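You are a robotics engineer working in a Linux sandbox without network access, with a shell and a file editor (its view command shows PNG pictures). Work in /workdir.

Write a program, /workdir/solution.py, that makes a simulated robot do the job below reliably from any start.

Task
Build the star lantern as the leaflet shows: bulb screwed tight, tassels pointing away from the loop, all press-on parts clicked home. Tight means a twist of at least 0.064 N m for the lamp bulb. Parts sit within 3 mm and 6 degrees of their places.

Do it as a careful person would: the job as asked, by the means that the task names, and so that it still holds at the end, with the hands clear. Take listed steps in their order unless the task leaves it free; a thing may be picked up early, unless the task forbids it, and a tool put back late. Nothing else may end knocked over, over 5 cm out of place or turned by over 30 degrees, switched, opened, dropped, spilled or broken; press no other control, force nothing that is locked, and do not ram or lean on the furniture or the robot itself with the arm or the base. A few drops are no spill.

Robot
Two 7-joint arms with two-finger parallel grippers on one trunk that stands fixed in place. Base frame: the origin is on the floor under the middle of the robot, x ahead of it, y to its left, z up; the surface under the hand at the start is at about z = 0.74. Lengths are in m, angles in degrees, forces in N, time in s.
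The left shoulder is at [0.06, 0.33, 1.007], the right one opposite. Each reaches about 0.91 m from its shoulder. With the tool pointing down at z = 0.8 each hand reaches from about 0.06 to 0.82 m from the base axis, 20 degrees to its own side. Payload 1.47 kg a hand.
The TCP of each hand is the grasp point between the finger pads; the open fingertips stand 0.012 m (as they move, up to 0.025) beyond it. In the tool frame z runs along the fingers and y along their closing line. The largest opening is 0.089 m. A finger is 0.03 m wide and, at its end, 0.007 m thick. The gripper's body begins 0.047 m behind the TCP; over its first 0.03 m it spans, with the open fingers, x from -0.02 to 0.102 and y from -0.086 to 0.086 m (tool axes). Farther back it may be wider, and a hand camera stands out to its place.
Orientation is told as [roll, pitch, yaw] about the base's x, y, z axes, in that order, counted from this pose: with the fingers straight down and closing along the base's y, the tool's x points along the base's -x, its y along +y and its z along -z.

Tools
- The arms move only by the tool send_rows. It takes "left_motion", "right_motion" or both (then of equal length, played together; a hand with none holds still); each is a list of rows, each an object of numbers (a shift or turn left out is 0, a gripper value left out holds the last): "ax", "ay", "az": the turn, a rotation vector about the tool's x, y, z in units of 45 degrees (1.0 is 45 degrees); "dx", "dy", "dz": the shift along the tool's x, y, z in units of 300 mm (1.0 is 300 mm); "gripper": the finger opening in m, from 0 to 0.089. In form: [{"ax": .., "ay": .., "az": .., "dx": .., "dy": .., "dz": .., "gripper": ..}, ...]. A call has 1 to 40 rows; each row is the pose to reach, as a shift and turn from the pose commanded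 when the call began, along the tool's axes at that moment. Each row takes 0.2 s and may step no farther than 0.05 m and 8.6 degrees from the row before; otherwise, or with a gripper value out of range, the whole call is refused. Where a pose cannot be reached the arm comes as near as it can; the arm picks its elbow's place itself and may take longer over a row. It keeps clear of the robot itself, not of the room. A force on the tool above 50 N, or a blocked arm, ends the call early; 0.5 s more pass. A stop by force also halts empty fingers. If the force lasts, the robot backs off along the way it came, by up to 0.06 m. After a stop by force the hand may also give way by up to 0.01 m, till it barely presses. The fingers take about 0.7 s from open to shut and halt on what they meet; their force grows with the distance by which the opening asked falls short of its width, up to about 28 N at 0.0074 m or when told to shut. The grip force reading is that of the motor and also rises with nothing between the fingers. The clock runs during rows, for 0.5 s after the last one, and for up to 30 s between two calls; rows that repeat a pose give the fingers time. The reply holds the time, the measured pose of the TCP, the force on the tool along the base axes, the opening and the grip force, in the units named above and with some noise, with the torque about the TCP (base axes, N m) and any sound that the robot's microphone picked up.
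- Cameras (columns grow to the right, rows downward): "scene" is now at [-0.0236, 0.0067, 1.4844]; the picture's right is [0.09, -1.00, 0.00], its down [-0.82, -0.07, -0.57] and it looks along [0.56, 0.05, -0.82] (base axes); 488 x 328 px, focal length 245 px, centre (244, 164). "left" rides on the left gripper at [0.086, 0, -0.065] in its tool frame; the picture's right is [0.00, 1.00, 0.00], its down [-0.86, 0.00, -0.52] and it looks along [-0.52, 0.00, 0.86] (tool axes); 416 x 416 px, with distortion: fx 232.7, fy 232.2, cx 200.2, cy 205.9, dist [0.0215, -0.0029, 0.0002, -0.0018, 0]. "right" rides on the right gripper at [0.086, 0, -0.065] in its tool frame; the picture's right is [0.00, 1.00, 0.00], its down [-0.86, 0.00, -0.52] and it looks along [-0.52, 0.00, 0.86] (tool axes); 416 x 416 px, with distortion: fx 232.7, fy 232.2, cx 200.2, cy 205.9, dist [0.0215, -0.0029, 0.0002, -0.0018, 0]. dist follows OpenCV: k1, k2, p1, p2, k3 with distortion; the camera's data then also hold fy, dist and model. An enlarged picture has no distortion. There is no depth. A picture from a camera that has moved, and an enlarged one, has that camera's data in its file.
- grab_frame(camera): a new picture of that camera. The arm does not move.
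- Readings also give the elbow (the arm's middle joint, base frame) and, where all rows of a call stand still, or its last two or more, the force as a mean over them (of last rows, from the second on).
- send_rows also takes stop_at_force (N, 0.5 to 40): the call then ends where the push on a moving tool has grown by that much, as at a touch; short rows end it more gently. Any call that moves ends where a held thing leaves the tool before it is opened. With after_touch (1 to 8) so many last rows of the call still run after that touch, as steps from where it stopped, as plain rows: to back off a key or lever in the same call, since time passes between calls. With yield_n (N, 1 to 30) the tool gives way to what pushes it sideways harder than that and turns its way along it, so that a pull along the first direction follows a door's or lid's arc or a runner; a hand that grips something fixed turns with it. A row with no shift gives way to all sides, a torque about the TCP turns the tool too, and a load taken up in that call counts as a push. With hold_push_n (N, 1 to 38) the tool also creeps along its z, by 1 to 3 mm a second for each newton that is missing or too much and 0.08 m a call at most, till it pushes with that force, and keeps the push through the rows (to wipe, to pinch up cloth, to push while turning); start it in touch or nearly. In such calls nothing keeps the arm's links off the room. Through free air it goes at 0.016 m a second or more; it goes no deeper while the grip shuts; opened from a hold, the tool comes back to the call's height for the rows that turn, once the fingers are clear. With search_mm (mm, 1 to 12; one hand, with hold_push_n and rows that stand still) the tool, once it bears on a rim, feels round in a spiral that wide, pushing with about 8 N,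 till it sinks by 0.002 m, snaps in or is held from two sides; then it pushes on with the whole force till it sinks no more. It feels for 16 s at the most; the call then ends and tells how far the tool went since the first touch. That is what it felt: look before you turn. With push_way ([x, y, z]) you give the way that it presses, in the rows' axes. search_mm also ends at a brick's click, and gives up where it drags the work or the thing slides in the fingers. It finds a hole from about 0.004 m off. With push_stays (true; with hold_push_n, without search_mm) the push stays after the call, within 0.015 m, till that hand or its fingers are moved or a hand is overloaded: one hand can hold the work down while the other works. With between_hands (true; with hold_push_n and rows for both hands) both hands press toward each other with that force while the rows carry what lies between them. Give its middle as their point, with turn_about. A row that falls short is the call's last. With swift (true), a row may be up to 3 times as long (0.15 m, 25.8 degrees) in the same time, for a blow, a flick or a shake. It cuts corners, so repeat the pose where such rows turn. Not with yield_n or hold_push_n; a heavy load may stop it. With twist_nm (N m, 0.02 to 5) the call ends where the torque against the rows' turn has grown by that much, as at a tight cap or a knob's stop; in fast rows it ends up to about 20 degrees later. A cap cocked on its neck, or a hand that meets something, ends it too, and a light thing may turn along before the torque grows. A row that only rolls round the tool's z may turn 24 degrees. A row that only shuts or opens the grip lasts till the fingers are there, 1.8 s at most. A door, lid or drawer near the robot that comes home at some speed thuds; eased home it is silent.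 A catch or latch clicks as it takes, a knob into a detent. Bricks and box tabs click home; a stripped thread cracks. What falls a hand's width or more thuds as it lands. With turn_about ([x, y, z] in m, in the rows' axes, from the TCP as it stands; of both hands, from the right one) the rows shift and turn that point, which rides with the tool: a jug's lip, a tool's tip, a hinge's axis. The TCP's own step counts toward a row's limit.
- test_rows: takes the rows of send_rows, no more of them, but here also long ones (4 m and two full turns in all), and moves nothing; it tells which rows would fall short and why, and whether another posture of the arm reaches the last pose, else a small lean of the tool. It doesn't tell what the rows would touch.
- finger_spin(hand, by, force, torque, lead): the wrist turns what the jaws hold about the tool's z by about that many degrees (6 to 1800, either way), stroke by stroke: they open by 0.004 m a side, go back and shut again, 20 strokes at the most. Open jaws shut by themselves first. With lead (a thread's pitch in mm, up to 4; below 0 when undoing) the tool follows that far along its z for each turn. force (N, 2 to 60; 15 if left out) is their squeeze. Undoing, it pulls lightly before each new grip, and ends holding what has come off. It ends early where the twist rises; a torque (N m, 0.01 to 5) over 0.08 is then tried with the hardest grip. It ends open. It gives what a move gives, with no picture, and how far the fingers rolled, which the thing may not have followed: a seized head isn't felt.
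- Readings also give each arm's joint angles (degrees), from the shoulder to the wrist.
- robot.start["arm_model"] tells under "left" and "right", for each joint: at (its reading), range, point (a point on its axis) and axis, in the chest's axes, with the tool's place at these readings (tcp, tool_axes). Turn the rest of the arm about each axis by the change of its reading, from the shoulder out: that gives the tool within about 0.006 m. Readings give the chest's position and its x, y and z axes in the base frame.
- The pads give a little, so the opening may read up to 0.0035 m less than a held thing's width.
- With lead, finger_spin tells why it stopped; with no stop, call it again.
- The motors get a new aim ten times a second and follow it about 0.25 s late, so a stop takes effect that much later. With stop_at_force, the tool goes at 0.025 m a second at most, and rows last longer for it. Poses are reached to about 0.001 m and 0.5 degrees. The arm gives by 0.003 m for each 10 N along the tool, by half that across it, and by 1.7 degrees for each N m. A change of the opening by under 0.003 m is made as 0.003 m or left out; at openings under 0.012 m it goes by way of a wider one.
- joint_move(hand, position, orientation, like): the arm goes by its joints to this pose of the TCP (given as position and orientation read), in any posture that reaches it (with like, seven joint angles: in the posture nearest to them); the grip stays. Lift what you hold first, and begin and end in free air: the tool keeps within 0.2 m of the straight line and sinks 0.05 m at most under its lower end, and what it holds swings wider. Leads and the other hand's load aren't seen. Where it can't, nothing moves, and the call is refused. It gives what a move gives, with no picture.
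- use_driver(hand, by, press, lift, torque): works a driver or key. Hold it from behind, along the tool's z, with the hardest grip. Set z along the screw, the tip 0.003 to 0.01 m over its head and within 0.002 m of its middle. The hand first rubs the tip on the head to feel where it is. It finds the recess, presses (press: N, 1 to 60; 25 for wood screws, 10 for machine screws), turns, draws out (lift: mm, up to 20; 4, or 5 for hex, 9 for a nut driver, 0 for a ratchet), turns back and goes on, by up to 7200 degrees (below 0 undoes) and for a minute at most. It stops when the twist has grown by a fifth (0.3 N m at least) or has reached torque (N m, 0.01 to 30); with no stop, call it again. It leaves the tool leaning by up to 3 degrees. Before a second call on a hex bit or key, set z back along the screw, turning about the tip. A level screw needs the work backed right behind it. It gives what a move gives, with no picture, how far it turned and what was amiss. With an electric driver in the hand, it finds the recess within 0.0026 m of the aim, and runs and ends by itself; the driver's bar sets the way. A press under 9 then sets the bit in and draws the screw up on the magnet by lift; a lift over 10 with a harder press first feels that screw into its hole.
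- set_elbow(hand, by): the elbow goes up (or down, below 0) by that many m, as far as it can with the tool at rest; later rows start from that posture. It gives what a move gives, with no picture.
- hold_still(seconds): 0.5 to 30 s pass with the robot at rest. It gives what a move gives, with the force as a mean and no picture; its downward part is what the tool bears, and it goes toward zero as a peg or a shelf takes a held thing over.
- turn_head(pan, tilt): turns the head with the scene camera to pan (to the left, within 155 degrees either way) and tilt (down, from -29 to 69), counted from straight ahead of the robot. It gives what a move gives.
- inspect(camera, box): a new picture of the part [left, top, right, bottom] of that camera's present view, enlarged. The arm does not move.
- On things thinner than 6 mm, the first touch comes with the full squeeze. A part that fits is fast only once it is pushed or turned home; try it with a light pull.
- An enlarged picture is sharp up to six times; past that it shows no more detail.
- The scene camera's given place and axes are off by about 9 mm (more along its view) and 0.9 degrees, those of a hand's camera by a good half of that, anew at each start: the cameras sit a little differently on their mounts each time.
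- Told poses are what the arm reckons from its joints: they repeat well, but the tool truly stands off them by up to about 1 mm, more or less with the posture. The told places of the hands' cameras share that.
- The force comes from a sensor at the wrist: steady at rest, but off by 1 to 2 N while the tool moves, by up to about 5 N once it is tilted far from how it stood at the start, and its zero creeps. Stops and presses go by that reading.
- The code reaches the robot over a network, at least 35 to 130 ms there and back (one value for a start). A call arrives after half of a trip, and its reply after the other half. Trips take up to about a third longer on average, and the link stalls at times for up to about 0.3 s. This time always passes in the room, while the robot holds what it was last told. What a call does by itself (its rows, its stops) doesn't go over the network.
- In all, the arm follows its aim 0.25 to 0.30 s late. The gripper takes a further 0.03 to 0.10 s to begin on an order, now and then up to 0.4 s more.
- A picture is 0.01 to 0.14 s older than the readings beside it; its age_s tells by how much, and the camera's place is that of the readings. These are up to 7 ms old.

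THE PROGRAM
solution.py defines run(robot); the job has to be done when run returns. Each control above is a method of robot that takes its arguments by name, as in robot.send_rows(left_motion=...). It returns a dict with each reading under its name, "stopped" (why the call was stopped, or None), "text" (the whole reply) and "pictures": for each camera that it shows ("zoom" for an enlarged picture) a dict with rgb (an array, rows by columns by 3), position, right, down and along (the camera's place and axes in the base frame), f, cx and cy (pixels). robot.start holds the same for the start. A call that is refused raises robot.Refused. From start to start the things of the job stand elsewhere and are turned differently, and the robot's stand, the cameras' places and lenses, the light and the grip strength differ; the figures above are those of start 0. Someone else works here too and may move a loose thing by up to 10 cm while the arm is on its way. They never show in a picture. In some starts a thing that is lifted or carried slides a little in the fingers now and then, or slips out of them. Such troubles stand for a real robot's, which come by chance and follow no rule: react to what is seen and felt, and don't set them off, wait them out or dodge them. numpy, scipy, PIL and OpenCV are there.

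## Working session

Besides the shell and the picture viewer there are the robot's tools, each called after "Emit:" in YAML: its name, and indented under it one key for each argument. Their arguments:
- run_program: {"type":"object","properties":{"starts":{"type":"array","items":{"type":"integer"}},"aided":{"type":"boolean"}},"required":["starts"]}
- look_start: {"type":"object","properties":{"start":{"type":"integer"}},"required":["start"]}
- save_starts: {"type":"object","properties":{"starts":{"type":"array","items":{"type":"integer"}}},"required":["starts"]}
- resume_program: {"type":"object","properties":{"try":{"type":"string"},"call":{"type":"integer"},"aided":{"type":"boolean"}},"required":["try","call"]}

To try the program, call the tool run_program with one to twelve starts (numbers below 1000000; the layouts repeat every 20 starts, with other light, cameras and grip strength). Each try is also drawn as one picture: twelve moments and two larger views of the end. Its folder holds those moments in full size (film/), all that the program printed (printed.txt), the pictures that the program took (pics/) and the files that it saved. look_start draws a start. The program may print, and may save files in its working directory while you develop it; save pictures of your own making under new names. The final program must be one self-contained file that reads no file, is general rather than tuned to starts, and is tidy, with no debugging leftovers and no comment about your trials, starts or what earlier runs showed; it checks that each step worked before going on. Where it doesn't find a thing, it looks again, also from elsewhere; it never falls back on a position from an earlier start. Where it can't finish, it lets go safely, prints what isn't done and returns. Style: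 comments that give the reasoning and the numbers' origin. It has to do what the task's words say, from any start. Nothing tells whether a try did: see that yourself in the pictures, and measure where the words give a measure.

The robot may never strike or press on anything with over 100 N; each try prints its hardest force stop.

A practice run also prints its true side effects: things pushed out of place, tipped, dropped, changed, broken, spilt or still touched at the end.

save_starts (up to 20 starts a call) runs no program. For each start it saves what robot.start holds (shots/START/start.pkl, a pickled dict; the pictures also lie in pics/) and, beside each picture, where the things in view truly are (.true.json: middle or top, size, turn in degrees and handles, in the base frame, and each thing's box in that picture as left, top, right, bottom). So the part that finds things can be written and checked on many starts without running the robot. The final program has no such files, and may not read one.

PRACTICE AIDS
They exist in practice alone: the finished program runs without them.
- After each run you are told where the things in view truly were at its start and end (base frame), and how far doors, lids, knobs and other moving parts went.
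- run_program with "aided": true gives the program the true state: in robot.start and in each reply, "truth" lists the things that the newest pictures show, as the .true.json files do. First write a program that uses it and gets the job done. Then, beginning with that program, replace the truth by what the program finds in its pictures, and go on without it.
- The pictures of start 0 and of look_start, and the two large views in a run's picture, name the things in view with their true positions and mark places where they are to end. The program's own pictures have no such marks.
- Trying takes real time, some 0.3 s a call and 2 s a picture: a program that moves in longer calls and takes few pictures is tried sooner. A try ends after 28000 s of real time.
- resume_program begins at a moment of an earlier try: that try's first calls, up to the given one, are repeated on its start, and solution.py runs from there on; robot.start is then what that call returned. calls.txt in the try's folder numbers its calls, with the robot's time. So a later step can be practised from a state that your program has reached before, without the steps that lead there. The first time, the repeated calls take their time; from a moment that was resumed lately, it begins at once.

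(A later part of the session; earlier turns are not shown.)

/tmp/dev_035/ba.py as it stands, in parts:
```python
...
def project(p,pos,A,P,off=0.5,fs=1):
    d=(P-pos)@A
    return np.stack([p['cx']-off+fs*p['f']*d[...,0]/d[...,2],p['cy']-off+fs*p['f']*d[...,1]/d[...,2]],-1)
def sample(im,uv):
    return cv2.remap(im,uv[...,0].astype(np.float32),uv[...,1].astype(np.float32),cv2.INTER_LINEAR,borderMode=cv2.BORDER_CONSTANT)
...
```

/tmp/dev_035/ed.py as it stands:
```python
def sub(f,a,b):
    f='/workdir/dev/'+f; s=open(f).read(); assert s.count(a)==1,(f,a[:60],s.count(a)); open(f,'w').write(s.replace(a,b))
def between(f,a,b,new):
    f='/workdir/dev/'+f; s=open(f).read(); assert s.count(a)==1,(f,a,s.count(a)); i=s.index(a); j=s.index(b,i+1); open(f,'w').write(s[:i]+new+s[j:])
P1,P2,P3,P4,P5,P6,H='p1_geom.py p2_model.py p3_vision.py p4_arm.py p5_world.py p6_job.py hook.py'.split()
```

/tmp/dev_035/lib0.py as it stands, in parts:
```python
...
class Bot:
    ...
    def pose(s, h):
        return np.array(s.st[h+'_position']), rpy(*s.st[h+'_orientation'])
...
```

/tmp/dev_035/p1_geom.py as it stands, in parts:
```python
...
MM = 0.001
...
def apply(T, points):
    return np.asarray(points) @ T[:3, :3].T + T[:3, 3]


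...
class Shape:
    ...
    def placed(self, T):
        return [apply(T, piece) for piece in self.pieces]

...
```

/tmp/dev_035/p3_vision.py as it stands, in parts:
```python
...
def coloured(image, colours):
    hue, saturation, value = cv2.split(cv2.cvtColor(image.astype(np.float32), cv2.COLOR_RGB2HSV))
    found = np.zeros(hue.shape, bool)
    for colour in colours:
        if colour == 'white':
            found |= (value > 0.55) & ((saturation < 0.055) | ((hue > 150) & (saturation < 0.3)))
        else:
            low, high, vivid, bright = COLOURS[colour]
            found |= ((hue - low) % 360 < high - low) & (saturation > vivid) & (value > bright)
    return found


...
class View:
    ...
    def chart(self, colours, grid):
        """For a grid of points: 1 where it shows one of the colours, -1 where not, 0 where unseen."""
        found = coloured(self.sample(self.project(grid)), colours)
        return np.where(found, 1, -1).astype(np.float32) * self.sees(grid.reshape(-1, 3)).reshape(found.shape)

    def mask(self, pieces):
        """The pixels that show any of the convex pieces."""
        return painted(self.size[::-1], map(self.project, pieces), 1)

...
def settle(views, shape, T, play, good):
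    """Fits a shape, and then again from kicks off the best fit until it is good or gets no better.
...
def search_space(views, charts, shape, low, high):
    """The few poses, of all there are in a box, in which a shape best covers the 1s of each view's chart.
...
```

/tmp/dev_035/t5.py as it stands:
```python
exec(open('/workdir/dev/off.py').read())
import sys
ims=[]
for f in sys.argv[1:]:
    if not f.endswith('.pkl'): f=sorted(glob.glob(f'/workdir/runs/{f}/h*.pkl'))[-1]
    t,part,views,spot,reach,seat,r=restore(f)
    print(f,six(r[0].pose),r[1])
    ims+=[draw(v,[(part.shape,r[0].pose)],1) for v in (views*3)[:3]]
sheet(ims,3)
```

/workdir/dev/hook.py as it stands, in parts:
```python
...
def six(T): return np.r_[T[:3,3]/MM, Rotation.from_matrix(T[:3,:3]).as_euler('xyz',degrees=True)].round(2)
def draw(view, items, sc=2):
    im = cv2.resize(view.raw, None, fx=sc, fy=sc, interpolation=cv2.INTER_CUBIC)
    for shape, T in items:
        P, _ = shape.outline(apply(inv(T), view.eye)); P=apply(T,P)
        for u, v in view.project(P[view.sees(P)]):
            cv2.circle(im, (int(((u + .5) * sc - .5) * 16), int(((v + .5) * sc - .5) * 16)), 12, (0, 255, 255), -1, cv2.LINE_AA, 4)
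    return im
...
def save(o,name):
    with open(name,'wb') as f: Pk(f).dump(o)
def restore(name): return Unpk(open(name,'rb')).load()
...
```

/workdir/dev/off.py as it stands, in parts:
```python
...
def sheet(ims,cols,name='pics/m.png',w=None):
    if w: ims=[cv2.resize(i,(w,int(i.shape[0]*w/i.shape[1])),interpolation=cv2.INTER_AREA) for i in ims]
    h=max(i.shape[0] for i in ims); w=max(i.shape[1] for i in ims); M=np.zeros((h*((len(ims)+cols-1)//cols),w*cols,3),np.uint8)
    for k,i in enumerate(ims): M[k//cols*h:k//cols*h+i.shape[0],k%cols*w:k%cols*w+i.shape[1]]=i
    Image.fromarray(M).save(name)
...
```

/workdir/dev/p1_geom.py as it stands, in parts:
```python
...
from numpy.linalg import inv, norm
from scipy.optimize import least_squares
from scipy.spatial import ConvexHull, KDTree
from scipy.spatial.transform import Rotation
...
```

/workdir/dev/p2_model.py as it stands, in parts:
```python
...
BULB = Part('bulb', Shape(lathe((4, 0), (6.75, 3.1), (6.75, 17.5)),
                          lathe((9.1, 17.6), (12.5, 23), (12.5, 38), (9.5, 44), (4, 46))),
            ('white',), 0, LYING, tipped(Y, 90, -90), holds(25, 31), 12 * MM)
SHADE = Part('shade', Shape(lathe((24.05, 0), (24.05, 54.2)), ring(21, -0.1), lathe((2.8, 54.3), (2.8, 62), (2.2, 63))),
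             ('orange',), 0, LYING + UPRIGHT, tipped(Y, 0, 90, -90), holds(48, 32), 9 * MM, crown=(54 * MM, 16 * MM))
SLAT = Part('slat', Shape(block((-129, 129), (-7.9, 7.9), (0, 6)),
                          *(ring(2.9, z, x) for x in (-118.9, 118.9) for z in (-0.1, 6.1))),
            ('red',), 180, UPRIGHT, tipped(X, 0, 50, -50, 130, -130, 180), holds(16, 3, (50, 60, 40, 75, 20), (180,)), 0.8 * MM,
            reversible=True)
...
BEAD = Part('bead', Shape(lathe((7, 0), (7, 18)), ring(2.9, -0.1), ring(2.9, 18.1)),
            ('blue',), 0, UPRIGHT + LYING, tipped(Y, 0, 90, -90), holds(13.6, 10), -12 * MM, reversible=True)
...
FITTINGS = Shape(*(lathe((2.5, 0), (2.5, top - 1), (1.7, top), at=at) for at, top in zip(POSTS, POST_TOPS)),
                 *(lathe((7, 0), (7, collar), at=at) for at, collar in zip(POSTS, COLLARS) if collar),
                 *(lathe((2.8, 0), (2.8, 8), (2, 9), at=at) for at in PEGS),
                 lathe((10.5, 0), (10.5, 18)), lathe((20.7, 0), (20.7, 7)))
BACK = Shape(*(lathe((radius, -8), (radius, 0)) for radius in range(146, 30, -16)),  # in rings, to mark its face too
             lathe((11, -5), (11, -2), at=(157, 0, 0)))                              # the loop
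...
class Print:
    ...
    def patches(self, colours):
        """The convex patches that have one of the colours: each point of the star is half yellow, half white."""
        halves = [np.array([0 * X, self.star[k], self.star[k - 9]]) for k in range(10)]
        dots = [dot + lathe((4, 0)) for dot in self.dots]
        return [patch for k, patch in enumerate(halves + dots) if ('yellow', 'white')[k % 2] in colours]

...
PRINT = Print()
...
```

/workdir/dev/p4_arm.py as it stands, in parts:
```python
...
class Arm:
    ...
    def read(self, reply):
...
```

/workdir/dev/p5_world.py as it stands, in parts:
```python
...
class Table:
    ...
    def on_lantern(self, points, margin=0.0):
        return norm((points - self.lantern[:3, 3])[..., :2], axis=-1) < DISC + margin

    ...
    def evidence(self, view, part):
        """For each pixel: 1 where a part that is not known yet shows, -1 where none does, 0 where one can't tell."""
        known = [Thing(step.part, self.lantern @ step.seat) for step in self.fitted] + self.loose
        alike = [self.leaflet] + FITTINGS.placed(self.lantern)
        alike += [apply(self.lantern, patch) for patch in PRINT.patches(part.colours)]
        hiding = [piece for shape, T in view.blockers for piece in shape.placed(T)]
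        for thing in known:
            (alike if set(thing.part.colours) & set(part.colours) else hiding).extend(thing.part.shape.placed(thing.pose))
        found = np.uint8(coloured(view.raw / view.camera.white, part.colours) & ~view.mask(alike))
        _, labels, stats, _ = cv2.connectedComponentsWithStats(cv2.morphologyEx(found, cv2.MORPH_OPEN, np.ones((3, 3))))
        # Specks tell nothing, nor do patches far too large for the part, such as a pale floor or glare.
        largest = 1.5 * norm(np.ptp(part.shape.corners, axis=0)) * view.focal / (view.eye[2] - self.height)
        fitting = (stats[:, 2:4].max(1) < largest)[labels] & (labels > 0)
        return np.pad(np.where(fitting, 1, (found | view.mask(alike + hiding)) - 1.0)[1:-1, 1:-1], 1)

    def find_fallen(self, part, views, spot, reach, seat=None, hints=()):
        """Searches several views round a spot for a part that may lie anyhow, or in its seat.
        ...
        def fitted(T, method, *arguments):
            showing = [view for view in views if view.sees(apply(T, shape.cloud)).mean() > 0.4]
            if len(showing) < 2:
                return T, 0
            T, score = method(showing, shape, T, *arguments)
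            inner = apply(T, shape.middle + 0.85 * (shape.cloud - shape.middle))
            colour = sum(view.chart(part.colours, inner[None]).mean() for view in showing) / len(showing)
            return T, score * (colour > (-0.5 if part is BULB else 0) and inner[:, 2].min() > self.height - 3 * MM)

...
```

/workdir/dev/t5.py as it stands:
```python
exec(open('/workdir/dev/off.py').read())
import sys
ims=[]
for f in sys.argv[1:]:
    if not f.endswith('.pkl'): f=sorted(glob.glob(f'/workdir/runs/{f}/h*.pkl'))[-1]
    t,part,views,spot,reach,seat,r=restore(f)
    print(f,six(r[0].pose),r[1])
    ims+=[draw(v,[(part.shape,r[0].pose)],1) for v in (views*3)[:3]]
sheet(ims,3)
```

```bash
cd /workdir && cat dev/p4*.py
```

```text
# ---------------------------------------------------------------------------------------------
# Moving

class Chain:
    """An arm's kinematics, from the model that the robot gives."""

    def __init__(self, model, chest):
        self.zero, self.limits = np.array(model['at']), np.array(model['range'])
        self.points = apply(chest, model['point'])
        self.axes = np.array(model['axis']) @ chest[:3, :3].T
        self.axes /= norm(self.axes, axis=1, keepdims=True)
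        self.tool = chest @ pose(model['tcp'], Rotation.from_matrix(np.array(model['tool_axes']).T).as_matrix())
        self.cross = np.array([np.cross(np.eye(3), axis) for axis in self.axes])

    def forward(self, joints):
        """The tool's pose and its Jacobian, with a radian counted as 0.2 m."""
        angles = np.radians(joints - self.zero)[:, None, None]
        turns = np.eye(3) + np.sin(angles) * self.cross + (1 - np.cos(angles)) * self.cross @ self.cross
        R, t = np.eye(3), np.zeros(3)
        points, axes = np.empty((2, 7, 3))
        for k in range(7):
            points[k], axes[k] = R @ self.points[k] + t, R @ self.axes[k]
            R = R @ turns[k]
            t = points[k] - R @ self.points[k]
        T = pose(t, R) @ self.tool
        return T, np.c_[np.cross(axes, T[:3, 3] - points), 0.2 * axes].T

    def inverse(self, T, joints):
        """The joint angles for T near the given ones, or None. The third, the elbow's swivel, stays."""
        joints, free = np.array(joints, float), [0, 1, 3, 4, 5, 6]
        for _ in range(25):
            now, jacobian = self.forward(joints)
            miss = np.r_[(T - now)[:3, 3], 0.2 * Rotation.from_matrix(T[:3, :3] @ now[:3, :3].T).as_rotvec()]
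            if norm(miss) < 0.2 * MM:
                return (joints + 180) % 360 - 180
            J = jacobian[:, free]
            change = np.degrees(np.linalg.solve(J.T @ J + 1e-5 * np.eye(6), J.T @ miss))
            joints[free] += change * min(1, 25 / np.abs(change).max())
        return None

    def strain(self, joints):
        """0 for an easy posture, rising toward joint limits and singular postures, where rows fail."""
        if joints is None:
            return np.inf
        room = np.minimum(joints - self.limits[:, 0], self.limits[:, 1] - joints).min()
        agility = np.linalg.svd(self.forward(joints)[1], compute_uv=False)[-1]
        if room < 6 or agility < 0.03:
            return np.inf
        return max(0, 1 - room / 25) * 3 + max(0, 1 - agility / 0.075) * 5

    def posture(self, *poses):
        """The easiest elbow-up posture that reaches all poses in turn: its strain, and the first's angles."""
        wrists = [apply(T, -0.247 * Z) - self.points[0] for T in poses]  # the wrist is 0.247 m behind the TCP
        best = np.inf, None
        if max(map(norm, wrists)) > 0.76:
            return best
        for swivel in (0, 25, -25, 50, -50, 75, -75):
            if best[0] <= abs(swivel) / 50:
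                break
            seed = np.array([np.sign(self.axes[0, 2]) * heading(wrists[0]) - swivel, 0, swivel, 130, 0, 50, 0])
            seed[6] = min(range(-180, 180, 60), key=lambda a: apart(self.forward(np.r_[seed[:6], a])[0], poses[0])[1])
            first = self.inverse(poses[0], seed)
            strain = self.strain(first)
            for T in poses[1:]:
                if strain < best[0]:
                    joints = self.inverse(T, first)
                    strain = max(strain, self.strain(joints))
                    if strain < np.inf and np.abs(joints - first).max() > 60:
                        strain = np.inf
            if strain + abs(swivel) / 50 < best[0]:
                best = strain + abs(swivel) / 50, first
        return best


class Arm:
    """One arm. Rows count from the pose last commanded, not the one reached, so that is kept as aim."""

    def __init__(self, link, name):
        self.link, self.name, self.camera = link, name, Camera(link, name)
        chest = pose(link.start['chest position'], np.array(link.start['chest axes']).T)
        self.chain = Chain(link.start['arm_model'][name], chest)
        self.shoulder = self.chain.points[0]
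        self.held = None  # the part in the fingers, and its pose in tool axes
        self.trail = []   # where that part has been carried: the places to search if it gets lost
        self.read(link.start)
        self.aim = self.pose
        self.lens = inv(self.pose) @ self.camera.whole.told

    def read(self, reply):
        axes = Rotation.from_euler('xyz', reply[f'{self.name}_orientation'], degrees=True).as_matrix()
        self.pose = pose(reply[f'{self.name}_position'], axes) @ DOWN
        self.joints = np.array(reply[f'{self.name}_joint angles'])
        self.force = np.array(reply[f'{self.name}_wrist_force'])
        self.gap = reply[f'{self.name}_finger_gap']
        self.stopped, self.text = reply['stopped'], reply['text']
        if self.held:
            part, grip = self.held
            self.trail.append(apply(self.pose @ grip, part.shape.middle))
            if self.gap < 2 * MM or 'left the tool' in (self.stopped or ''):
                self.held, self.aim = None, self.pose
                raise Trouble(f'the {part.name} slipped out of the fingers')

    def lowest(self, T):
        """The height of the lowest corner of the fingers, or of what they hold, with the tool at T."""
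        corners = [fingers(round(self.gap / MM)).corners]
        if self.held:
            corners.append(apply(self.held[1], self.held[0].shape.corners))
        return apply(T, np.vstack(corners))[:, 2].min()

    def send(self, poses, gap=None, **options):
        rows = []
        for T in poses:
            numbers = motion(inv(self.aim) @ T) / np.repeat([0.3, np.pi / 4], 3)
            rows.append(dict(zip(('dx', 'dy', 'dz', 'ax', 'ay', 'az'), numbers.tolist())))
            if gap is not None:
                rows[-1]['gripper'] = float(gap)
        self.read(self.link.call('send_rows', **{f'{self.name}_motion': rows}, **options))
        self.aim = poses[-1]

    def slide(self, T, step=0.02, **options):
        """Goes straight to T in rows of step. Returns False if a touch that was asked for ended it."""
        start = self.aim
        distance, angle = apart(start, T)
        count = int(np.clip(np.ceil(max(distance / step, angle / 5)), 1, 40))
        way = (T - start)[:3, 3]
        rotation = motion(inv(start) @ T)[3:]
        self.send([pose(way * t) @ start @ nudge(np.r_[0, 0, 0, rotation * t])
                   for t in np.arange(1, count + 1) / count], **options)
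        if 'left the tool' in (self.stopped or ''):  # empty fingers have come off what they touched
            self.aim = self.pose
            return self.slide(T, step, **options)
        touched = bool(self.stopped) and 'stop_at_force' in options and 'measured one' not in self.stopped
        if touched:  # the aim is left on the line, about where the tool got to
            share = (self.pose - start)[:3, 3] @ way / max(distance ** 2, 1e-9)
            self.aim = pose(way * share) @ start @ nudge(np.r_[0, 0, 0, rotation * np.clip(share, 0, 1)])
        elif self.stopped or apart(self.aim, self.pose)[0] > 20 * MM or 'out of reach' in self.text:
            self.aim = self.pose
            raise Trouble(f'the {self.name} arm could not follow: {self.stopped}')
        return not touched

    def swing(self, T, joints):
        """Goes to T by the joints."""
        angles = Rotation.from_matrix((T @ DOWN)[:3, :3]).as_euler('xyz', degrees=True)
        for _ in range(2):  # a long swing may end a few millimetres short
            self.read(self.link.call('joint_move', hand=self.name, position=T[:3, 3].tolist(),
                                     orientation=angles.tolist(), like=joints.tolist()))
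            self.aim = self.pose
            if self.stopped:
                break
            if apart(T, self.pose)[0] < 3 * MM:
                self.aim = T
                return
        raise Trouble(f'the {self.name} arm was stopped on its way: {self.stopped}')

    def lower(self, T, force=4):
        """Goes to T at 8 mm a second, slowly enough to stop gently at a touch. Returns False if it did."""
        return self.slide(T, 1.6 * MM, stop_at_force=force)

    def feel_for_hole(self):
        """Feels round in a spiral, pushing straight down, until the held part sinks."""
        self.send([self.aim] * 3, hold_push_n=9, search_mm=4, push_way=(-self.aim[2, :3]).tolist())
        self.aim = self.pose

    def rise(self, height):
        """Goes straight up until all that the hand has is above that height."""
        if self.lowest(self.aim) < height - MM:
            self.slide(raised(self.aim, height - self.lowest(self.aim)))

    def set_gap(self, gap):
        if abs(gap - self.gap) > 3 * MM:
            self.send([self.aim], np.clip(gap, 0, 0.089))

    def let_go(self):
        self.held = None
        self.set_gap(self.gap + RELEASE)

    def bear_down(self, limit, idle):
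        """Pushes down in steps until a snap or limit newtons over the idle force, then eases off.

        The arm gives by 0.3 to 0.8 mm a newton. No part has more than 10 mm to go.
        """
        snaps, start = self.link.snaps, self.pose
        for _ in range(20):
            lacking = limit - (self.force - idle)[2]
            if self.link.snaps > snaps or lacking < 2 or (start - self.pose)[2, 3] > 10 * MM:
                break
            step = np.clip(0.3 * lacking, 1, 2.5) * MM
            self.send([raised(self.aim, -step / 2), raised(self.aim, -step)])
            if self.stopped:
                self.aim = self.pose
                break
        self.slide(raised(self.aim, (self.pose - self.aim)[2, 3]))

    def look(self, points=None):
        """A picture from the hand's camera: whole, or enlarged round the points."""
        place = self.pose @ self.lens @ self.camera.mount
        view = self.camera.look() if points is None else self.camera.zoom(points, place)
        view.blockers = [(fingers(round(self.gap / MM)), self.pose), (BODY, self.pose)]
        return view
```

```bash
cd /workdir && python dev/t5.py runs/039_start23/h482.pkl runs/039_start23/h504.pkl runs/039_start23/h793.pkl; ls runs/039_start23/h7*; grep -n "hunt star" runs/039_start23/log.txt | head -8
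```

```text
runs/039_start23/h482.pkl [ 494.96  -92.83  788.    167.28   88.55 -137.22] 0.4107233251107442
runs/039_start23/h504.pkl [508.2  -85.4  779.68  92.1    2.6  -36.72] 0.44737885550373596
runs/039_start23/h793.pkl [ 208.23 -462.45  825.3     0.53   28.23   -4.23] 0.2784139079410561
runs/039_start23/h706.pkl
runs/039_start23/h715.pkl
runs/039_start23/h722.pkl
runs/039_start23/h729.pkl
runs/039_start23/h736.pkl
runs/039_start23/h744.pkl
runs/039_start23/h751.pkl
runs/039_start23/h758.pkl
runs/039_start23/h764.pkl
runs/039_start23/h770.pkl
runs/039_start23/h777.pkl
runs/039_start23/h783.pkl
runs/039_start23/h793.pkl
runs/039_start23/h799.pkl
173:[482 900s] hunt star [499. -98. 841.] 3 views -> [ 495.  -93.  788.  167.   89. -137.]  best 0.41 cpu 23.2
174:[488 933s] hunt star [499. -87. 788.] 3 views -> [476. -32. 804.   0.   0. -77.] in place best 0.00 cpu 5.1
175:[498 966s] hunt star [ 350. -538.  817.] 3 views -> [0. 0. 0. 0. 0. 0.]  best 0.00 cpu 5.0
176:[504 1000s] hunt star [ 340. -100.    0.] 3 views -> [508. -85. 780.  92.   3. -37.]  best 0.45 cpu 14.5
177:[510 1025s] hunt star [504. -91. 779.] 3 views -> [0. 0. 0. 0. 0. 0.]  best 0.00 cpu 5.5
178:[518 1059s] hunt star [520. 100.   0.] 3 views -> [697. 152. 799. 103. -27.  36.]  best 0.43 cpu 43.2
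180:[525 1105s] hunt star [702. 147. 797.] 2 views -> [707. 135. 796. -80. -28.  32.]  best 0.29 cpu 13.8
181:[533 1149s] hunt star [ 700. -100.    0.] 3 views -> [0. 0. 0. 0. 0. 0.]  best 0.00 cpu 4.0
```

View /workdir/pics/m.png

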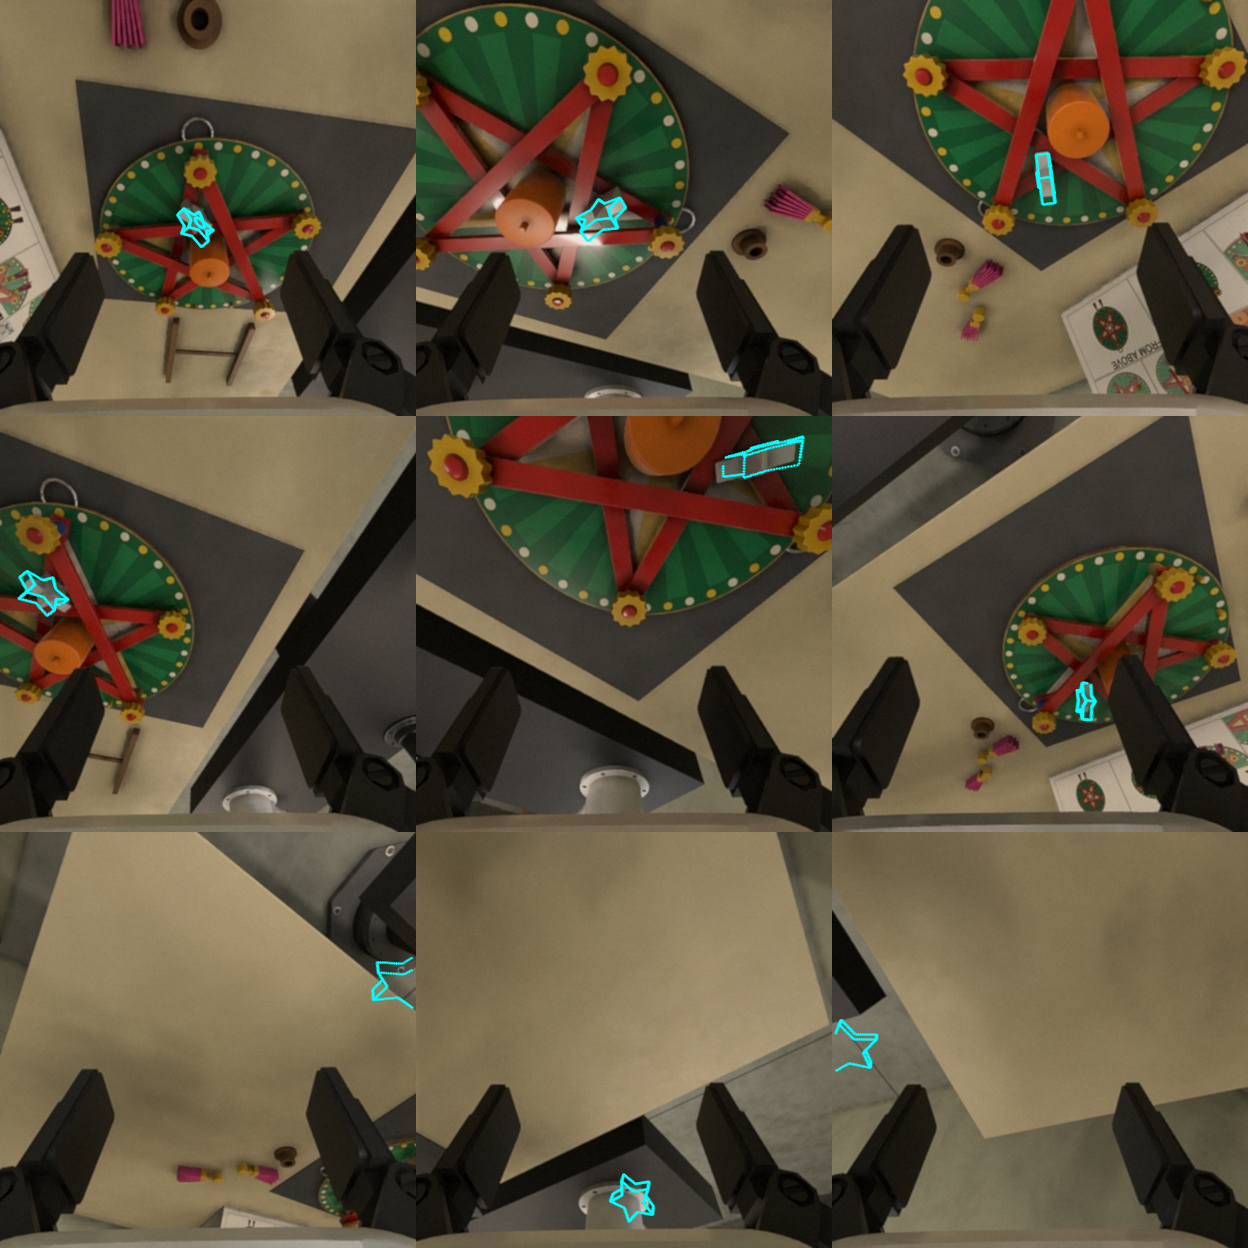

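```bash
cd /workdir && cat > dev/t10.py <<'EOF'
exec(open('/workdir/dev/off.py').read())
ims=[]
for f in sys.argv[1:]:
    t,part,views,spot,reach,seat,r=restore(f)
    print(f,six(r[0].pose),r[1])
    for v in views:
        ims.append(v.raw)
    for v in views:
        e=t.evidence(v,part); ims.append(np.dstack([(e+1)*127]*3).astype(np.uint8))
        print(v.camera.white)
sheet(ims,3)
EOF
python dev/t10.py runs/039_start23/h488.pkl
```

```text
runs/039_start23/h488.pkl [475.52 -32.05 803.58   0.04   0.03 -77.43] 0
[173.88 157.53 130.59]
[173.88 157.53 130.59]
[173.88 157.53 130.59]
```

View /workdir/pics/m.png

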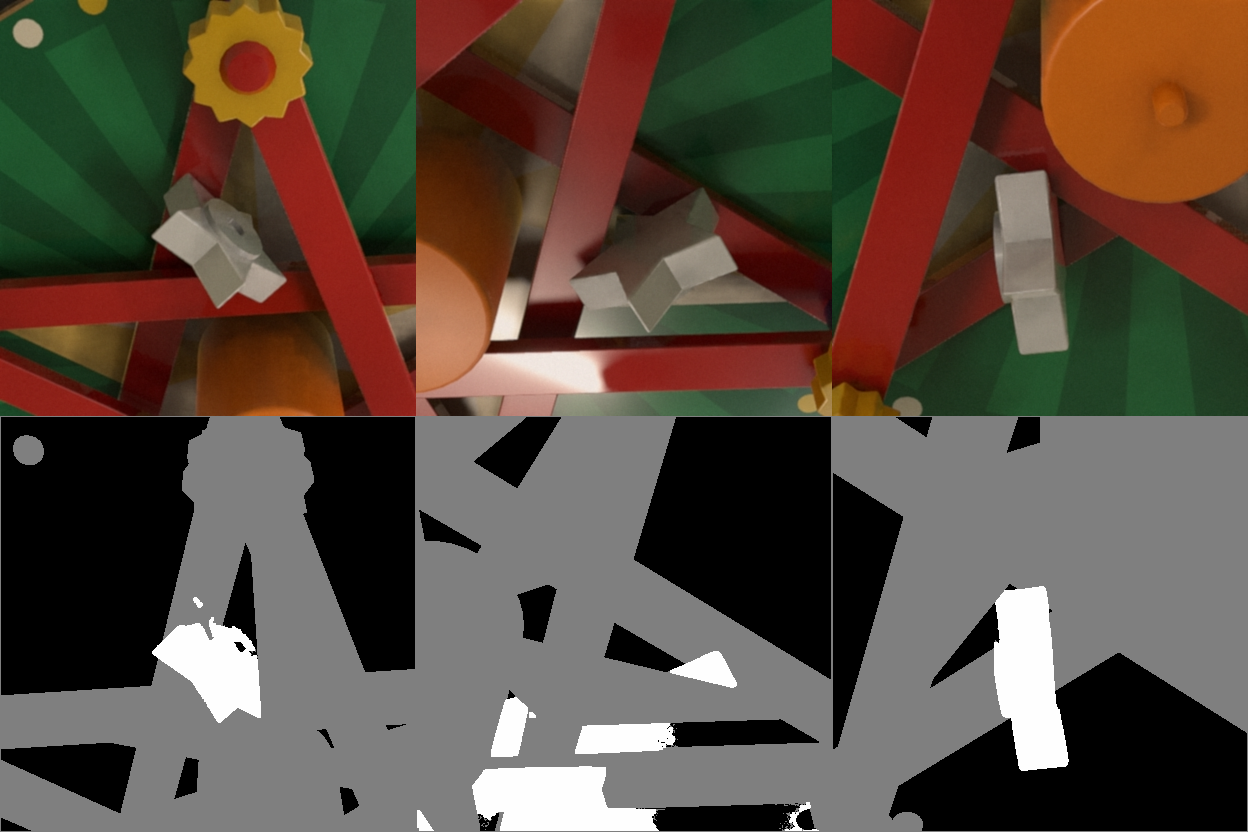

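```bash
cd /workdir && cat > dev/t11.py <<'EOF'
exec(open('/workdir/dev/off.py').read())
t,part,views,spot,reach,seat,r=restore(sys.argv[1])
shape=part.shape
low, high = np.r_[spot[:2] - reach, t.height - MM], np.r_[spot[:2] + reach, t.height + 0.09]
g=search_space(views,[t.evidence(v,part) for v in views],shape,low,high)
best=None
for T in g:
    U,s=settle(views,shape,T,(3,3,3,6,6,6),.7)
    inner=apply(U, shape.middle + 0.85 * (shape.cloud - shape.middle))
    print(six(T),six(U),s,[v.chart(part.colours,inner[None]).mean() for v in views])
    if best is None or s>best[1]: best=U,s
U=best[0]
for v in views:
    inner=apply(U, shape.middle + 0.6 * (shape.cloud - shape.middle))
    h=cv2.cvtColor(v.sample(v.project(inner)[None]),cv2.COLOR_RGB2HSV)[0]
    print(np.percentile(h,[10,30,50,70,90],axis=0).T)
sheet([draw(v,[(shape,U)],1) for v in views],3)
EOF
python dev/t11.py runs/039_start23/h488.pkl
```

```text
[ 500.17  -82.27  783.96 -105.05  -34.79  157.29] [ 501.27  -81.68  782.36 -104.82  -35.91  156.17] 0.20074172683493655 [np.float32(0.7553192), np.float32(0.15957446), np.float32(0.4893617)]
[494.72 -95.55 778.4  -40.82 -77.29 -74.27] [493.73 -93.6  778.73 -56.12 -77.78 -71.3 ] 0.21924638700068413 [np.float32(0.7925532), np.float32(0.25), np.float32(0.5638298)]
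[499.03 -81.48 789.08 -92.   -61.1  148.96] [502.64 -81.66 785.76 -86.44 -41.21 141.72] 0.23618470049371454 [np.float32(0.3617021), np.float32(0.40425533), np.float32(0.80851066)]
[500.88 -81.39 790.01 -91.75 -52.04 135.7 ] [495.94 -76.49 785.6  -88.76 -54.53 142.49] 0.21448096006085773 [np.float32(0.031914894), np.float32(0.22340426), np.float32(0.7234042)]
[[  5.46 173.08 193.02 216.84 232.  ]
 [  0.03   0.04   0.08   0.11   0.85]
 [  0.68   0.73   0.75   0.82   1.06]]
[[ 15.92 162.3  190.76 208.31 224.9 ]
 [  0.03   0.04   0.11   0.12   0.19]
 [  0.5    0.64   0.66   0.78   1.01]]
[[219.12 223.79 230.21 239.33 250.54]
 [  0.06   0.07   0.08   0.11   0.12]
 [  0.76   0.79   0.87   0.93   0.97]]
```

View /workdir/pics/m.png

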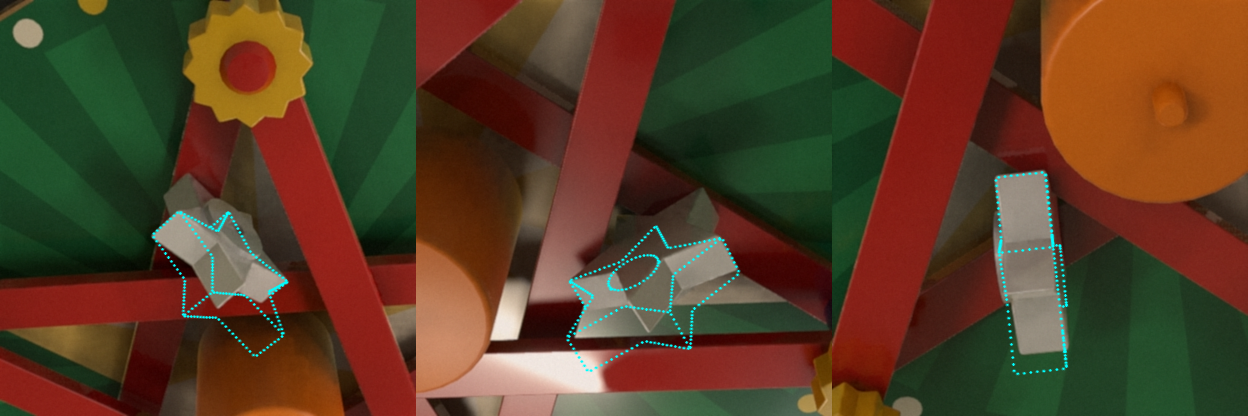

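```bash
cd /workdir && cat dev/ed.py && cp dev/p3_vision.py /tmp/p3.bak && cp dev/p5_world.py /tmp/p5.bak && python - <<'EOF'
exec(open('/workdir/dev/ed.py').read())
sub(P3,"""            found |= (value > 0.55) & ((saturation < 0.055) | ((hue > 150) & (saturation < 0.3)))
""","""            found |= (value > 0.55) & ((saturation < 0.055) | ((hue > 150) & (saturation < 0.3)))
        elif colour == 'grey':
            found |= (value > 0.15) & (saturation < 0.3)
""")
between(P5,"        alike = [self.leaflet] + FITTINGS.placed(self.lantern)\n","        _, labels, stats, _ = cv2.connectedComponentsWithStats(cv2.morphologyEx(found","""        alike = [self.leaflet] + FITTINGS.placed(self.lantern)
        hiding = [piece for shape, T in view.blockers[:2] for piece in shape.placed(T)]
        others = []
        for thing in known:
            (alike if set(thing.part.colours) & set(part.colours) else others).extend(thing.part.shape.placed(thing.pose))
        printed = view.mask([apply(self.lantern, patch) for patch in PRINT.patches(part.colours)]) & ~view.mask(others, -2)
        image = view.raw / view.camera.white
        found = coloured(image, part.colours)
        if 'white' in part.colours:  # among the slats it lies in the shade, but nothing else is grey there
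            found |= coloured(image, ('grey',)) & view.mask(BACK.placed(self.lantern), -2) & ~view.mask(hiding)
        found = np.uint8(found & ~printed & ~view.mask(alike))
""")
EOF
grep -n "def evidence" -A 26 dev/p5_world.py
```

```text
def sub(f,a,b):
    f='/workdir/dev/'+f; s=open(f).read(); assert s.count(a)==1,(f,a[:60],s.count(a)); open(f,'w').write(s.replace(a,b))
def between(f,a,b,new):
    f='/workdir/dev/'+f; s=open(f).read(); assert s.count(a)==1,(f,a,s.count(a)); i=s.index(a); j=s.index(b,i+1); open(f,'w').write(s[:i]+new+s[j:])
P1,P2,P3,P4,P5,P6,H='p1_geom.py p2_model.py p3_vision.py p4_arm.py p5_world.py p6_job.py hook.py'.split()
199:    def evidence(self, view, part):
200-        """For each pixel: 1 where a part that is not known yet shows, -1 where none does, 0 where one can't tell."""
201-        known = [Thing(step.part, self.lantern @ step.seat) for step in self.fitted] + self.loose
202-        alike = [self.leaflet] + FITTINGS.placed(self.lantern)
203-        hiding = [piece for shape, T in view.blockers[:2] for piece in shape.placed(T)]
204-        others = []
205-        for thing in known:
206-            (alike if set(thing.part.colours) & set(part.colours) else others).extend(thing.part.shape.placed(thing.pose))
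207-        printed = view.mask([apply(self.lantern, patch) for patch in PRINT.patches(part.colours)]) & ~view.mask(others, -2)
208-        image = view.raw / view.camera.white
209-        found = coloured(image, part.colours)
210-        if 'white' in part.colours:  # among the slats it lies in the shade, but nothing else is grey there
211-            found |= coloured(image, ('grey',)) & view.mask(BACK.placed(self.lantern), -2) & ~view.mask(hiding)
212-        found = np.uint8(found & ~printed & ~view.mask(alike))
213-        _, labels, stats, _ = cv2.connectedComponentsWithStats(cv2.morphologyEx(found, cv2.MORPH_OPEN, np.ones((3, 3))))
214-        # Specks tell nothing, nor do patches far too large for the part, such as a pale floor or glare.
215-        largest = 1.5 * norm(np.ptp(part.shape.corners, axis=0)) * view.focal / (view.eye[2] - self.height)
216-        fitting = (stats[:, 2:4].max(1) < largest)[labels] & (labels > 0)
217-        return np.pad(np.where(fitting, 1, (found | view.mask(alike + hiding)) - 1.0)[1:-1, 1:-1], 1)
218-
219-    def find_fallen(self, part, views, spot, reach, seat=None, hints=()):
220-        """Searches several views round a spot for a part that may lie anyhow, or in its seat.
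221-
222-        Returns the likeliest thing and its score.
223-        """
224-        def fitted(T, method, *arguments):
225-            showing = [view for view in views if view.sees(apply(T, shape.cloud)).mean() > 0.4]
```

```bash
cd /workdir && python - <<'EOF'
exec(open('/workdir/dev/ed.py').read())
sub(P3,"(value > 0.15) & (saturation < 0.3)","(value > 0.25) & (saturation < 0.3)")
between(P5,"        alike = [self.leaflet] + FITTINGS.placed(self.lantern)\n","        _, labels, stats, _ = cv2.connectedComponentsWithStats(cv2.morphologyEx(found","""        alike, others = [self.leaflet] + FITTINGS.placed(self.lantern), []
        for thing in known:
            (alike if set(thing.part.colours) & set(part.colours) else others).extend(thing.part.shape.placed(thing.pose))
        printed = view.mask([apply(self.lantern, patch) for patch in PRINT.patches(part.colours)])
        mistakable = view.mask(alike) | printed & ~binary_erosion(view.mask(others), iterations=3, border_value=1)
        hidden = view.mask(others + [piece for shape, T in view.blockers for piece in shape.placed(T)])
        image = view.raw / view.camera.white
        found = coloured(image, part.colours)
        if 'white' in part.colours:  # among the slats it lies in the shade, but nothing else is grey there
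            found |= coloured(image, ('grey',)) & view.mask([apply(self.lantern, PRINT.dots)])
        found = np.uint8(found & ~mistakable)
""")
sub(P5,"(found | view.mask(alike + hiding)) - 1.0)","(found | mistakable | hidden) - 1.0)")
sub(P5,"(colour > (-0.5 if part is BULB else 0) and","(colour > (-0.5 if 'white' in part.colours else 0) and")
sub(P1,"from scipy.optimize import least_squares\n","from scipy.ndimage import binary_erosion\nfrom scipy.optimize import least_squares\n")
EOF
python dev/t10.py runs/039_start23/h488.pkl; cp pics/m.png /tmp/a.png; python dev/t11.py runs/039_start23/h488.pkl; python - <<'EOF'
from PIL import Image
a=Image.open('/tmp/a.png'); b=Image.open('/workdir/pics/m.png'); a.paste(b,(0,0)); a.save('/workdir/pics/m.png')
EOF
```

```text
runs/039_start23/h488.pkl [475.52 -32.05 803.58   0.04   0.03 -77.43] 0
[173.88 157.53 130.59]
[173.88 157.53 130.59]
[173.88 157.53 130.59]
[509.93 -89.66 763.54  81.26   0.14 -30.88] [505.05 -83.19 771.36  91.24  41.3  -33.26] 0.608606752511005 [np.float32(0.80851066), np.float32(-0.28723404), np.float32(0.5531915)]
[498.92 -96.79 769.64 -89.7   44.23 -36.4 ] [497.06 -95.   771.12 -88.58  41.31 -33.14] 0.5311346395182047 [np.float32(0.7553192), np.float32(-0.19148937), np.float32(0.65425533)]
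[508.73 -87.12 764.33  89.93  19.92 -29.84] [505.05 -83.19 771.37  91.25  41.29 -33.25] 0.6105597415337739 [np.float32(0.80851066), np.float32(-0.28723404), np.float32(0.5531915)]
[496.61 -95.23 766.71 -87.75  44.16 -36.08] [497.06 -95.   771.12 -88.59  41.31 -33.13] 0.5305559506478135 [np.float32(0.7553192), np.float32(-0.19148937), np.float32(0.65425533)]
[[184.36 208.09 218.41 221.93 224.19]
 [  0.04   0.08   0.1    0.12   0.12]
 [  0.62   0.73   0.83   0.92   1.08]]
[[  8.15  13.96  18.15  90.3  222.03]
 [  0.04   0.11   0.15   0.19   0.23]
 [  0.37   0.42   0.46   0.53   0.95]]
[[223.31 227.49 233.05 242.59 252.83]
 [  0.06   0.07   0.08   0.11   0.13]
 [  0.75   0.79   0.84   0.92   0.99]]
```

View /workdir/pics/m.png

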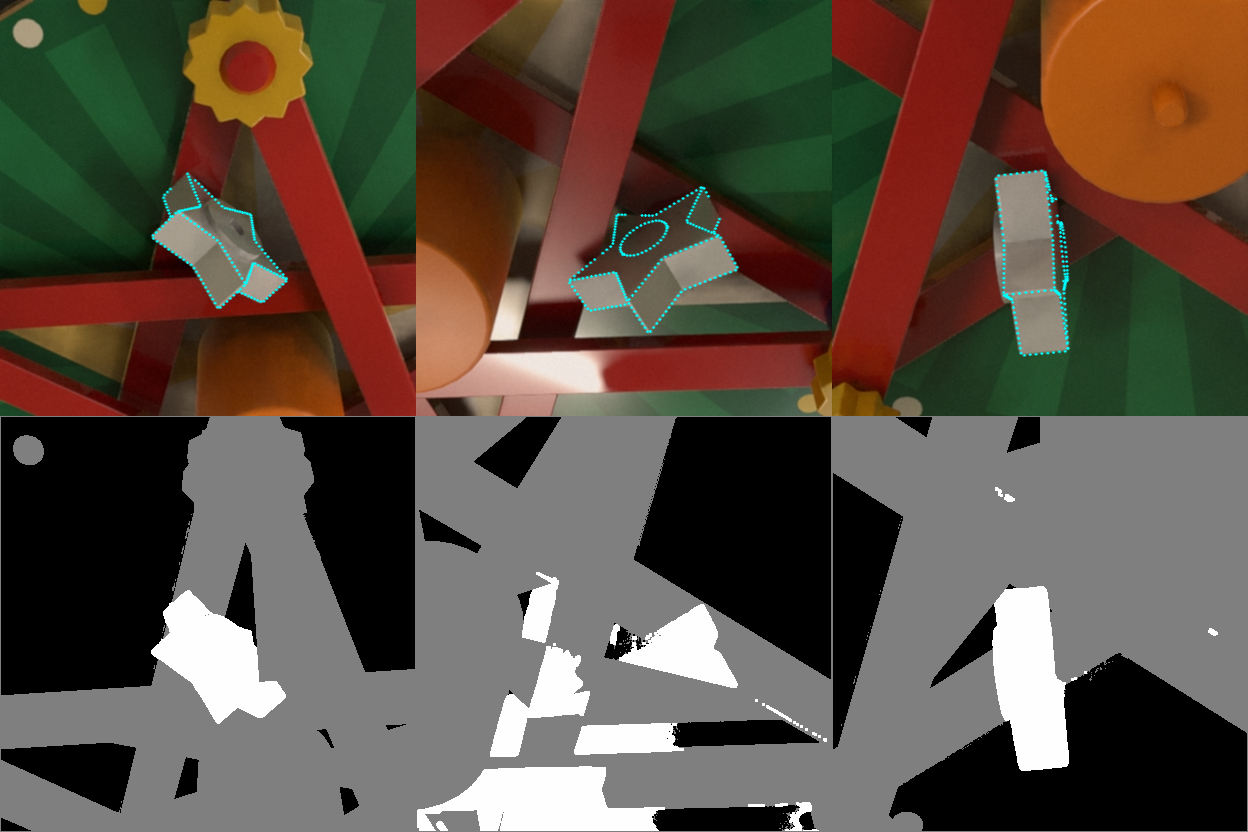

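```bash
cd /workdir && cat > dev/t12.py <<'EOF'
exec(open('/workdir/dev/off.py').read())
fs=sorted(glob.glob('runs/03[5-9]*/h*.pkl'))[int(sys.argv[1])::2]
for f in fs:
    try: t,part,views,spot,reach,seat,r=restore(f)
    except Exception as e: continue
    if part in (SLAT,BEAD,SHADE) or not views or not t.on_lantern(spot,0.15): continue
    if '039_start23' in f and f[-7:-4]>'530': continue
    th,s=t.find_fallen(part,views,spot,reach,seat)
    print(f[5:],part.name,f'{r[1]:.2f}->{s:.2f}',f'd{norm(th.middle-r[0].middle)/MM:.0f} z{th.pose[2,2]:.1f}/{r[0].pose[2,2]:.1f}',(th.middle/MM).round() if norm(th.middle-r[0].middle)>.003 and s>.3 else '',flush=True)
EOF
(timeout 560 python dev/t12.py 0 > /tmp/o0 2>&1 & timeout 560 python dev/t12.py 1 > /tmp/o1 2>&1; wait); cat /tmp/o0 /tmp/o1 | sort
```

```text
035_start2/h068.pkl bulb 0.78->0.79 d0 z-0.0/-0.0 
035_start2/h074.pkl bulb 0.62->0.62 d0 z0.0/0.0 
035_start2/h394.pkl rosette 0.92->0.92 d0 z1.0/1.0 
035_start2/h515.pkl star 0.53->0.92 d5 z0.9/0.4 [460. -36. 765.]
035_start2/h521.pkl star 0.77->0.78 d0 z0.9/0.9 
035_start2/h527.pkl star 0.81->0.94 d0 z0.9/0.9 
035_start2/h533.pkl star 0.53->0.95 d7 z0.9/0.1 [460. -36. 765.]
035_start2/h539.pkl star 0.76->0.89 d0 z0.9/0.9 
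035_start2/h545.pkl star 0.78->0.95 d0 z0.9/0.9 
035_start2/h551.pkl star 0.69->0.69 d0 z0.9/0.9 
035_start2/h557.pkl star 0.81->0.95 d0 z0.9/0.9 
035_start2/h563.pkl star 0.77->0.94 d0 z0.9/0.9 
035_start2/h569.pkl star 0.67->0.67 d0 z0.9/0.9 
035_start2/h575.pkl star 0.78->0.94 d0 z0.9/0.9 
035_start2/h581.pkl star 0.64->0.64 d0 z0.9/0.9 
035_start2/h587.pkl star 0.93->0.95 d0 z0.9/0.9 
035_start2/h593.pkl star 0.91->0.93 d0 z0.9/0.9 
035_start3/h065.pkl bulb 0.78->0.78 d0 z0.1/0.1 
035_start3/h071.pkl bulb 0.75->0.75 d0 z0.0/0.0 
035_start9/h064.pkl bulb 0.76->0.76 d0 z0.0/0.0 
035_start9/h070.pkl bulb 0.71->0.72 d0 z0.0/0.0 
036_start0/h1009.pkl tassel 0.76->0.76 d0 z1.0/1.0 
036_start0/h1015.pkl tassel 0.72->0.72 d0 z1.0/1.0 
036_start0/h1032.pkl tassel 0.75->0.75 d0 z1.0/1.0 
036_start0/h1038.pkl tassel 0.71->0.71 d0 z1.0/1.0 
036_start0/h1055.pkl tassel 0.77->0.77 d0 z1.0/1.0 
036_start0/h1061.pkl tassel 0.75->0.75 d0 z1.0/1.0 
036_start0/h1078.pkl tassel 0.77->0.77 d0 z1.0/1.0 
036_start0/h1084.pkl tassel 0.67->0.67 d0 z1.0/1.0 
036_start0/h1101.pkl tassel 0.72->0.72 d0 z1.0/1.0 
036_start0/h1107.pkl tassel 0.71->0.71 d0 z1.0/1.0 
036_start0/h1124.pkl tassel 0.74->0.74 d0 z1.0/1.0 
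036_start0/h1130.pkl tassel 0.61->0.61 d0 z1.0/1.0 
036_start0/h1147.pkl tassel 0.72->0.72 d0 z1.0/1.0 
036_start0/h1170.pkl tassel 0.74->0.74 d0 z1.0/1.0 
036_start0/h1193.pkl tassel 0.76->0.76 d0 z1.0/1.0 
036_start0/h1216.pkl tassel 0.80->0.80 d0 z1.0/1.0 
036_start0/h1239.pkl tassel 0.76->0.76 d0 z1.0/1.0 
036_start0/h1262.pkl tassel 0.75->0.75 d0 z1.0/1.0 
036_start0/h1285.pkl tassel 0.78->0.78 d0 z1.0/1.0 
036_start0/h1314.pkl tassel 0.75->0.75 d0 z1.0/1.0 
036_start0/h1337.pkl tassel 0.74->0.74 d0 z1.0/1.0 
```

```bash
cd /workdir && cat dev/build.py && python dev/build.py && awk 'length>120{print FILENAME": "FNR": "length}' dev/p[0-9]_*.py | wc -l && awk 'length>125{print FILENAME": "FNR": "length}' dev/p[0-9]_*.py; python -m pyflakes solution.py 2>&1 | head; grep -n "HOLE\b" solution.py; cat dev/sum.py
```

```text
import sys,glob
src=''.join(open(f).read() for f in sorted(glob.glob('/workdir/dev/p[0-9]_*.py')))
for h in sys.argv[1:]:
    if h.endswith('.pkl'): src+=f'\nRESUME="/workdir/{h}"\n'
    else: src+='\n\n'+open(f'/workdir/dev/{h}.py').read()
open('/workdir/solution.py','w').write(src)
compile(src,'solution.py','exec')
20
dev/p2_model.py: 74: 128
dev/p2_model.py: 83: 131
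dev/p5_world.py: 173: 131
dev/p5_world.py: 231: 126
dev/p5_world.py: 256: 130
dev/p6_job.py: 244: 126
dev/p6_job.py: 517: 135
dev/p6_job.py: 549: 131
dev/p6_job.py: 583: 133
dev/p6_job.py: 621: 126
dev/p6_job.py: 638: 133
python3.13: No module named pyflakes
241:HOLE = Shape(ring(2.9, -0.1))  # in the underside of a rosette, the star and a tassel
# python dev/sum.py RUN... : one line per attempt
import sys,re
for r in sys.argv[1:]:
    print('##',r); line=''
    for l in open(f'/workdir/runs/{r}/log.txt'):
        m=re.match(r'\[(\d+) (\d+)s\] +(.*)',l)
        if not m: print(l.rstrip()); continue
        n,t,s=m.groups(); w=s.split(); num=lambda x:[float(v) for v in re.findall(r'-?\d+\.?\d*',x)]
        if w[0]=='=====': print(line); line=f"{n} {s[6:s.index(' real')]}:"
        elif w[0]=='plan': g=num(s[s.index('grip'):]); line+=f" {'L' if ' left ' in s else 'R'}{'TURN' if 'TURN' in s else ''}(ln{g[4]:.0f},t{g[6]:.0f})"
        elif w[0]=='held': c=num(s[s.index('change'):]); line+=f" h{w[1][1:4]}"+(f"~{max(map(abs,c[:3])):.0f}mm/{max(map(abs,c[3:6])):.0f}" if max(map(abs,c[:6]))>2.5 else '')
        elif w[0]=='lower' and w[1]=='False': line+=f" v{num(s)[2]:.1f}"
        elif w[0]=='check': c=num(s[s.index(' 0.'):]); line+=f" ok{c[0]:.2f}/{c[1]:.2f}".replace('0.','.')+(f"z{c[4]:.1f}" if 'slat' not in s else '')
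        elif w[0]=='heard:': line+=' *'+' '.join(w[1:])
        elif w[0]=='bear': line+=f" b{w[1]}"
        elif w[0]=='search': line+=' S('+' '.join(w[1:])+')'
        elif w[0]=='lantern' and (float(w[1])<.7 or max(map(abs,num(s)[1:]))>3): line+=f" LANT{w[1]}/{max(map(abs,num(s)[1:])):.0f}"
        elif w[0]=='TROUBLE': line+=' !!'+' '.join(x for x in w[1:] if not x[0].isdigit() or '.' not in x)[:70]
        elif w[0]=='hunt': line+=' hunt('+(' '.join(f'{v:.0f}' for v in num(s[s.index('->'):s.index('best')])))+(' IN' if 'in place' in s else '')+' '+s[s.index('best')+5:][:4]+')'
        elif w[0]=='lost': line+=' lost:'+','.join(w[1:])
        elif w[0]=='close': line+=f' close{w[1]}/{w[2][2:]}'
        elif w[0]=='laid': line+=' laid'+str([int(v) for v in num(s)]).replace(', ',' ')
        elif w[0]=='gathered': line+=' G'+str(len(re.findall(r"\('",s)))+s[s.index('missing')+7:].replace("'",'').replace(' ','').replace('[]','')
        elif w[0] in('FINAL','end','Traceback','INJECT'): line+=('\n' if w[0]!='INJECT' else ' ')+s
    print(line)
```

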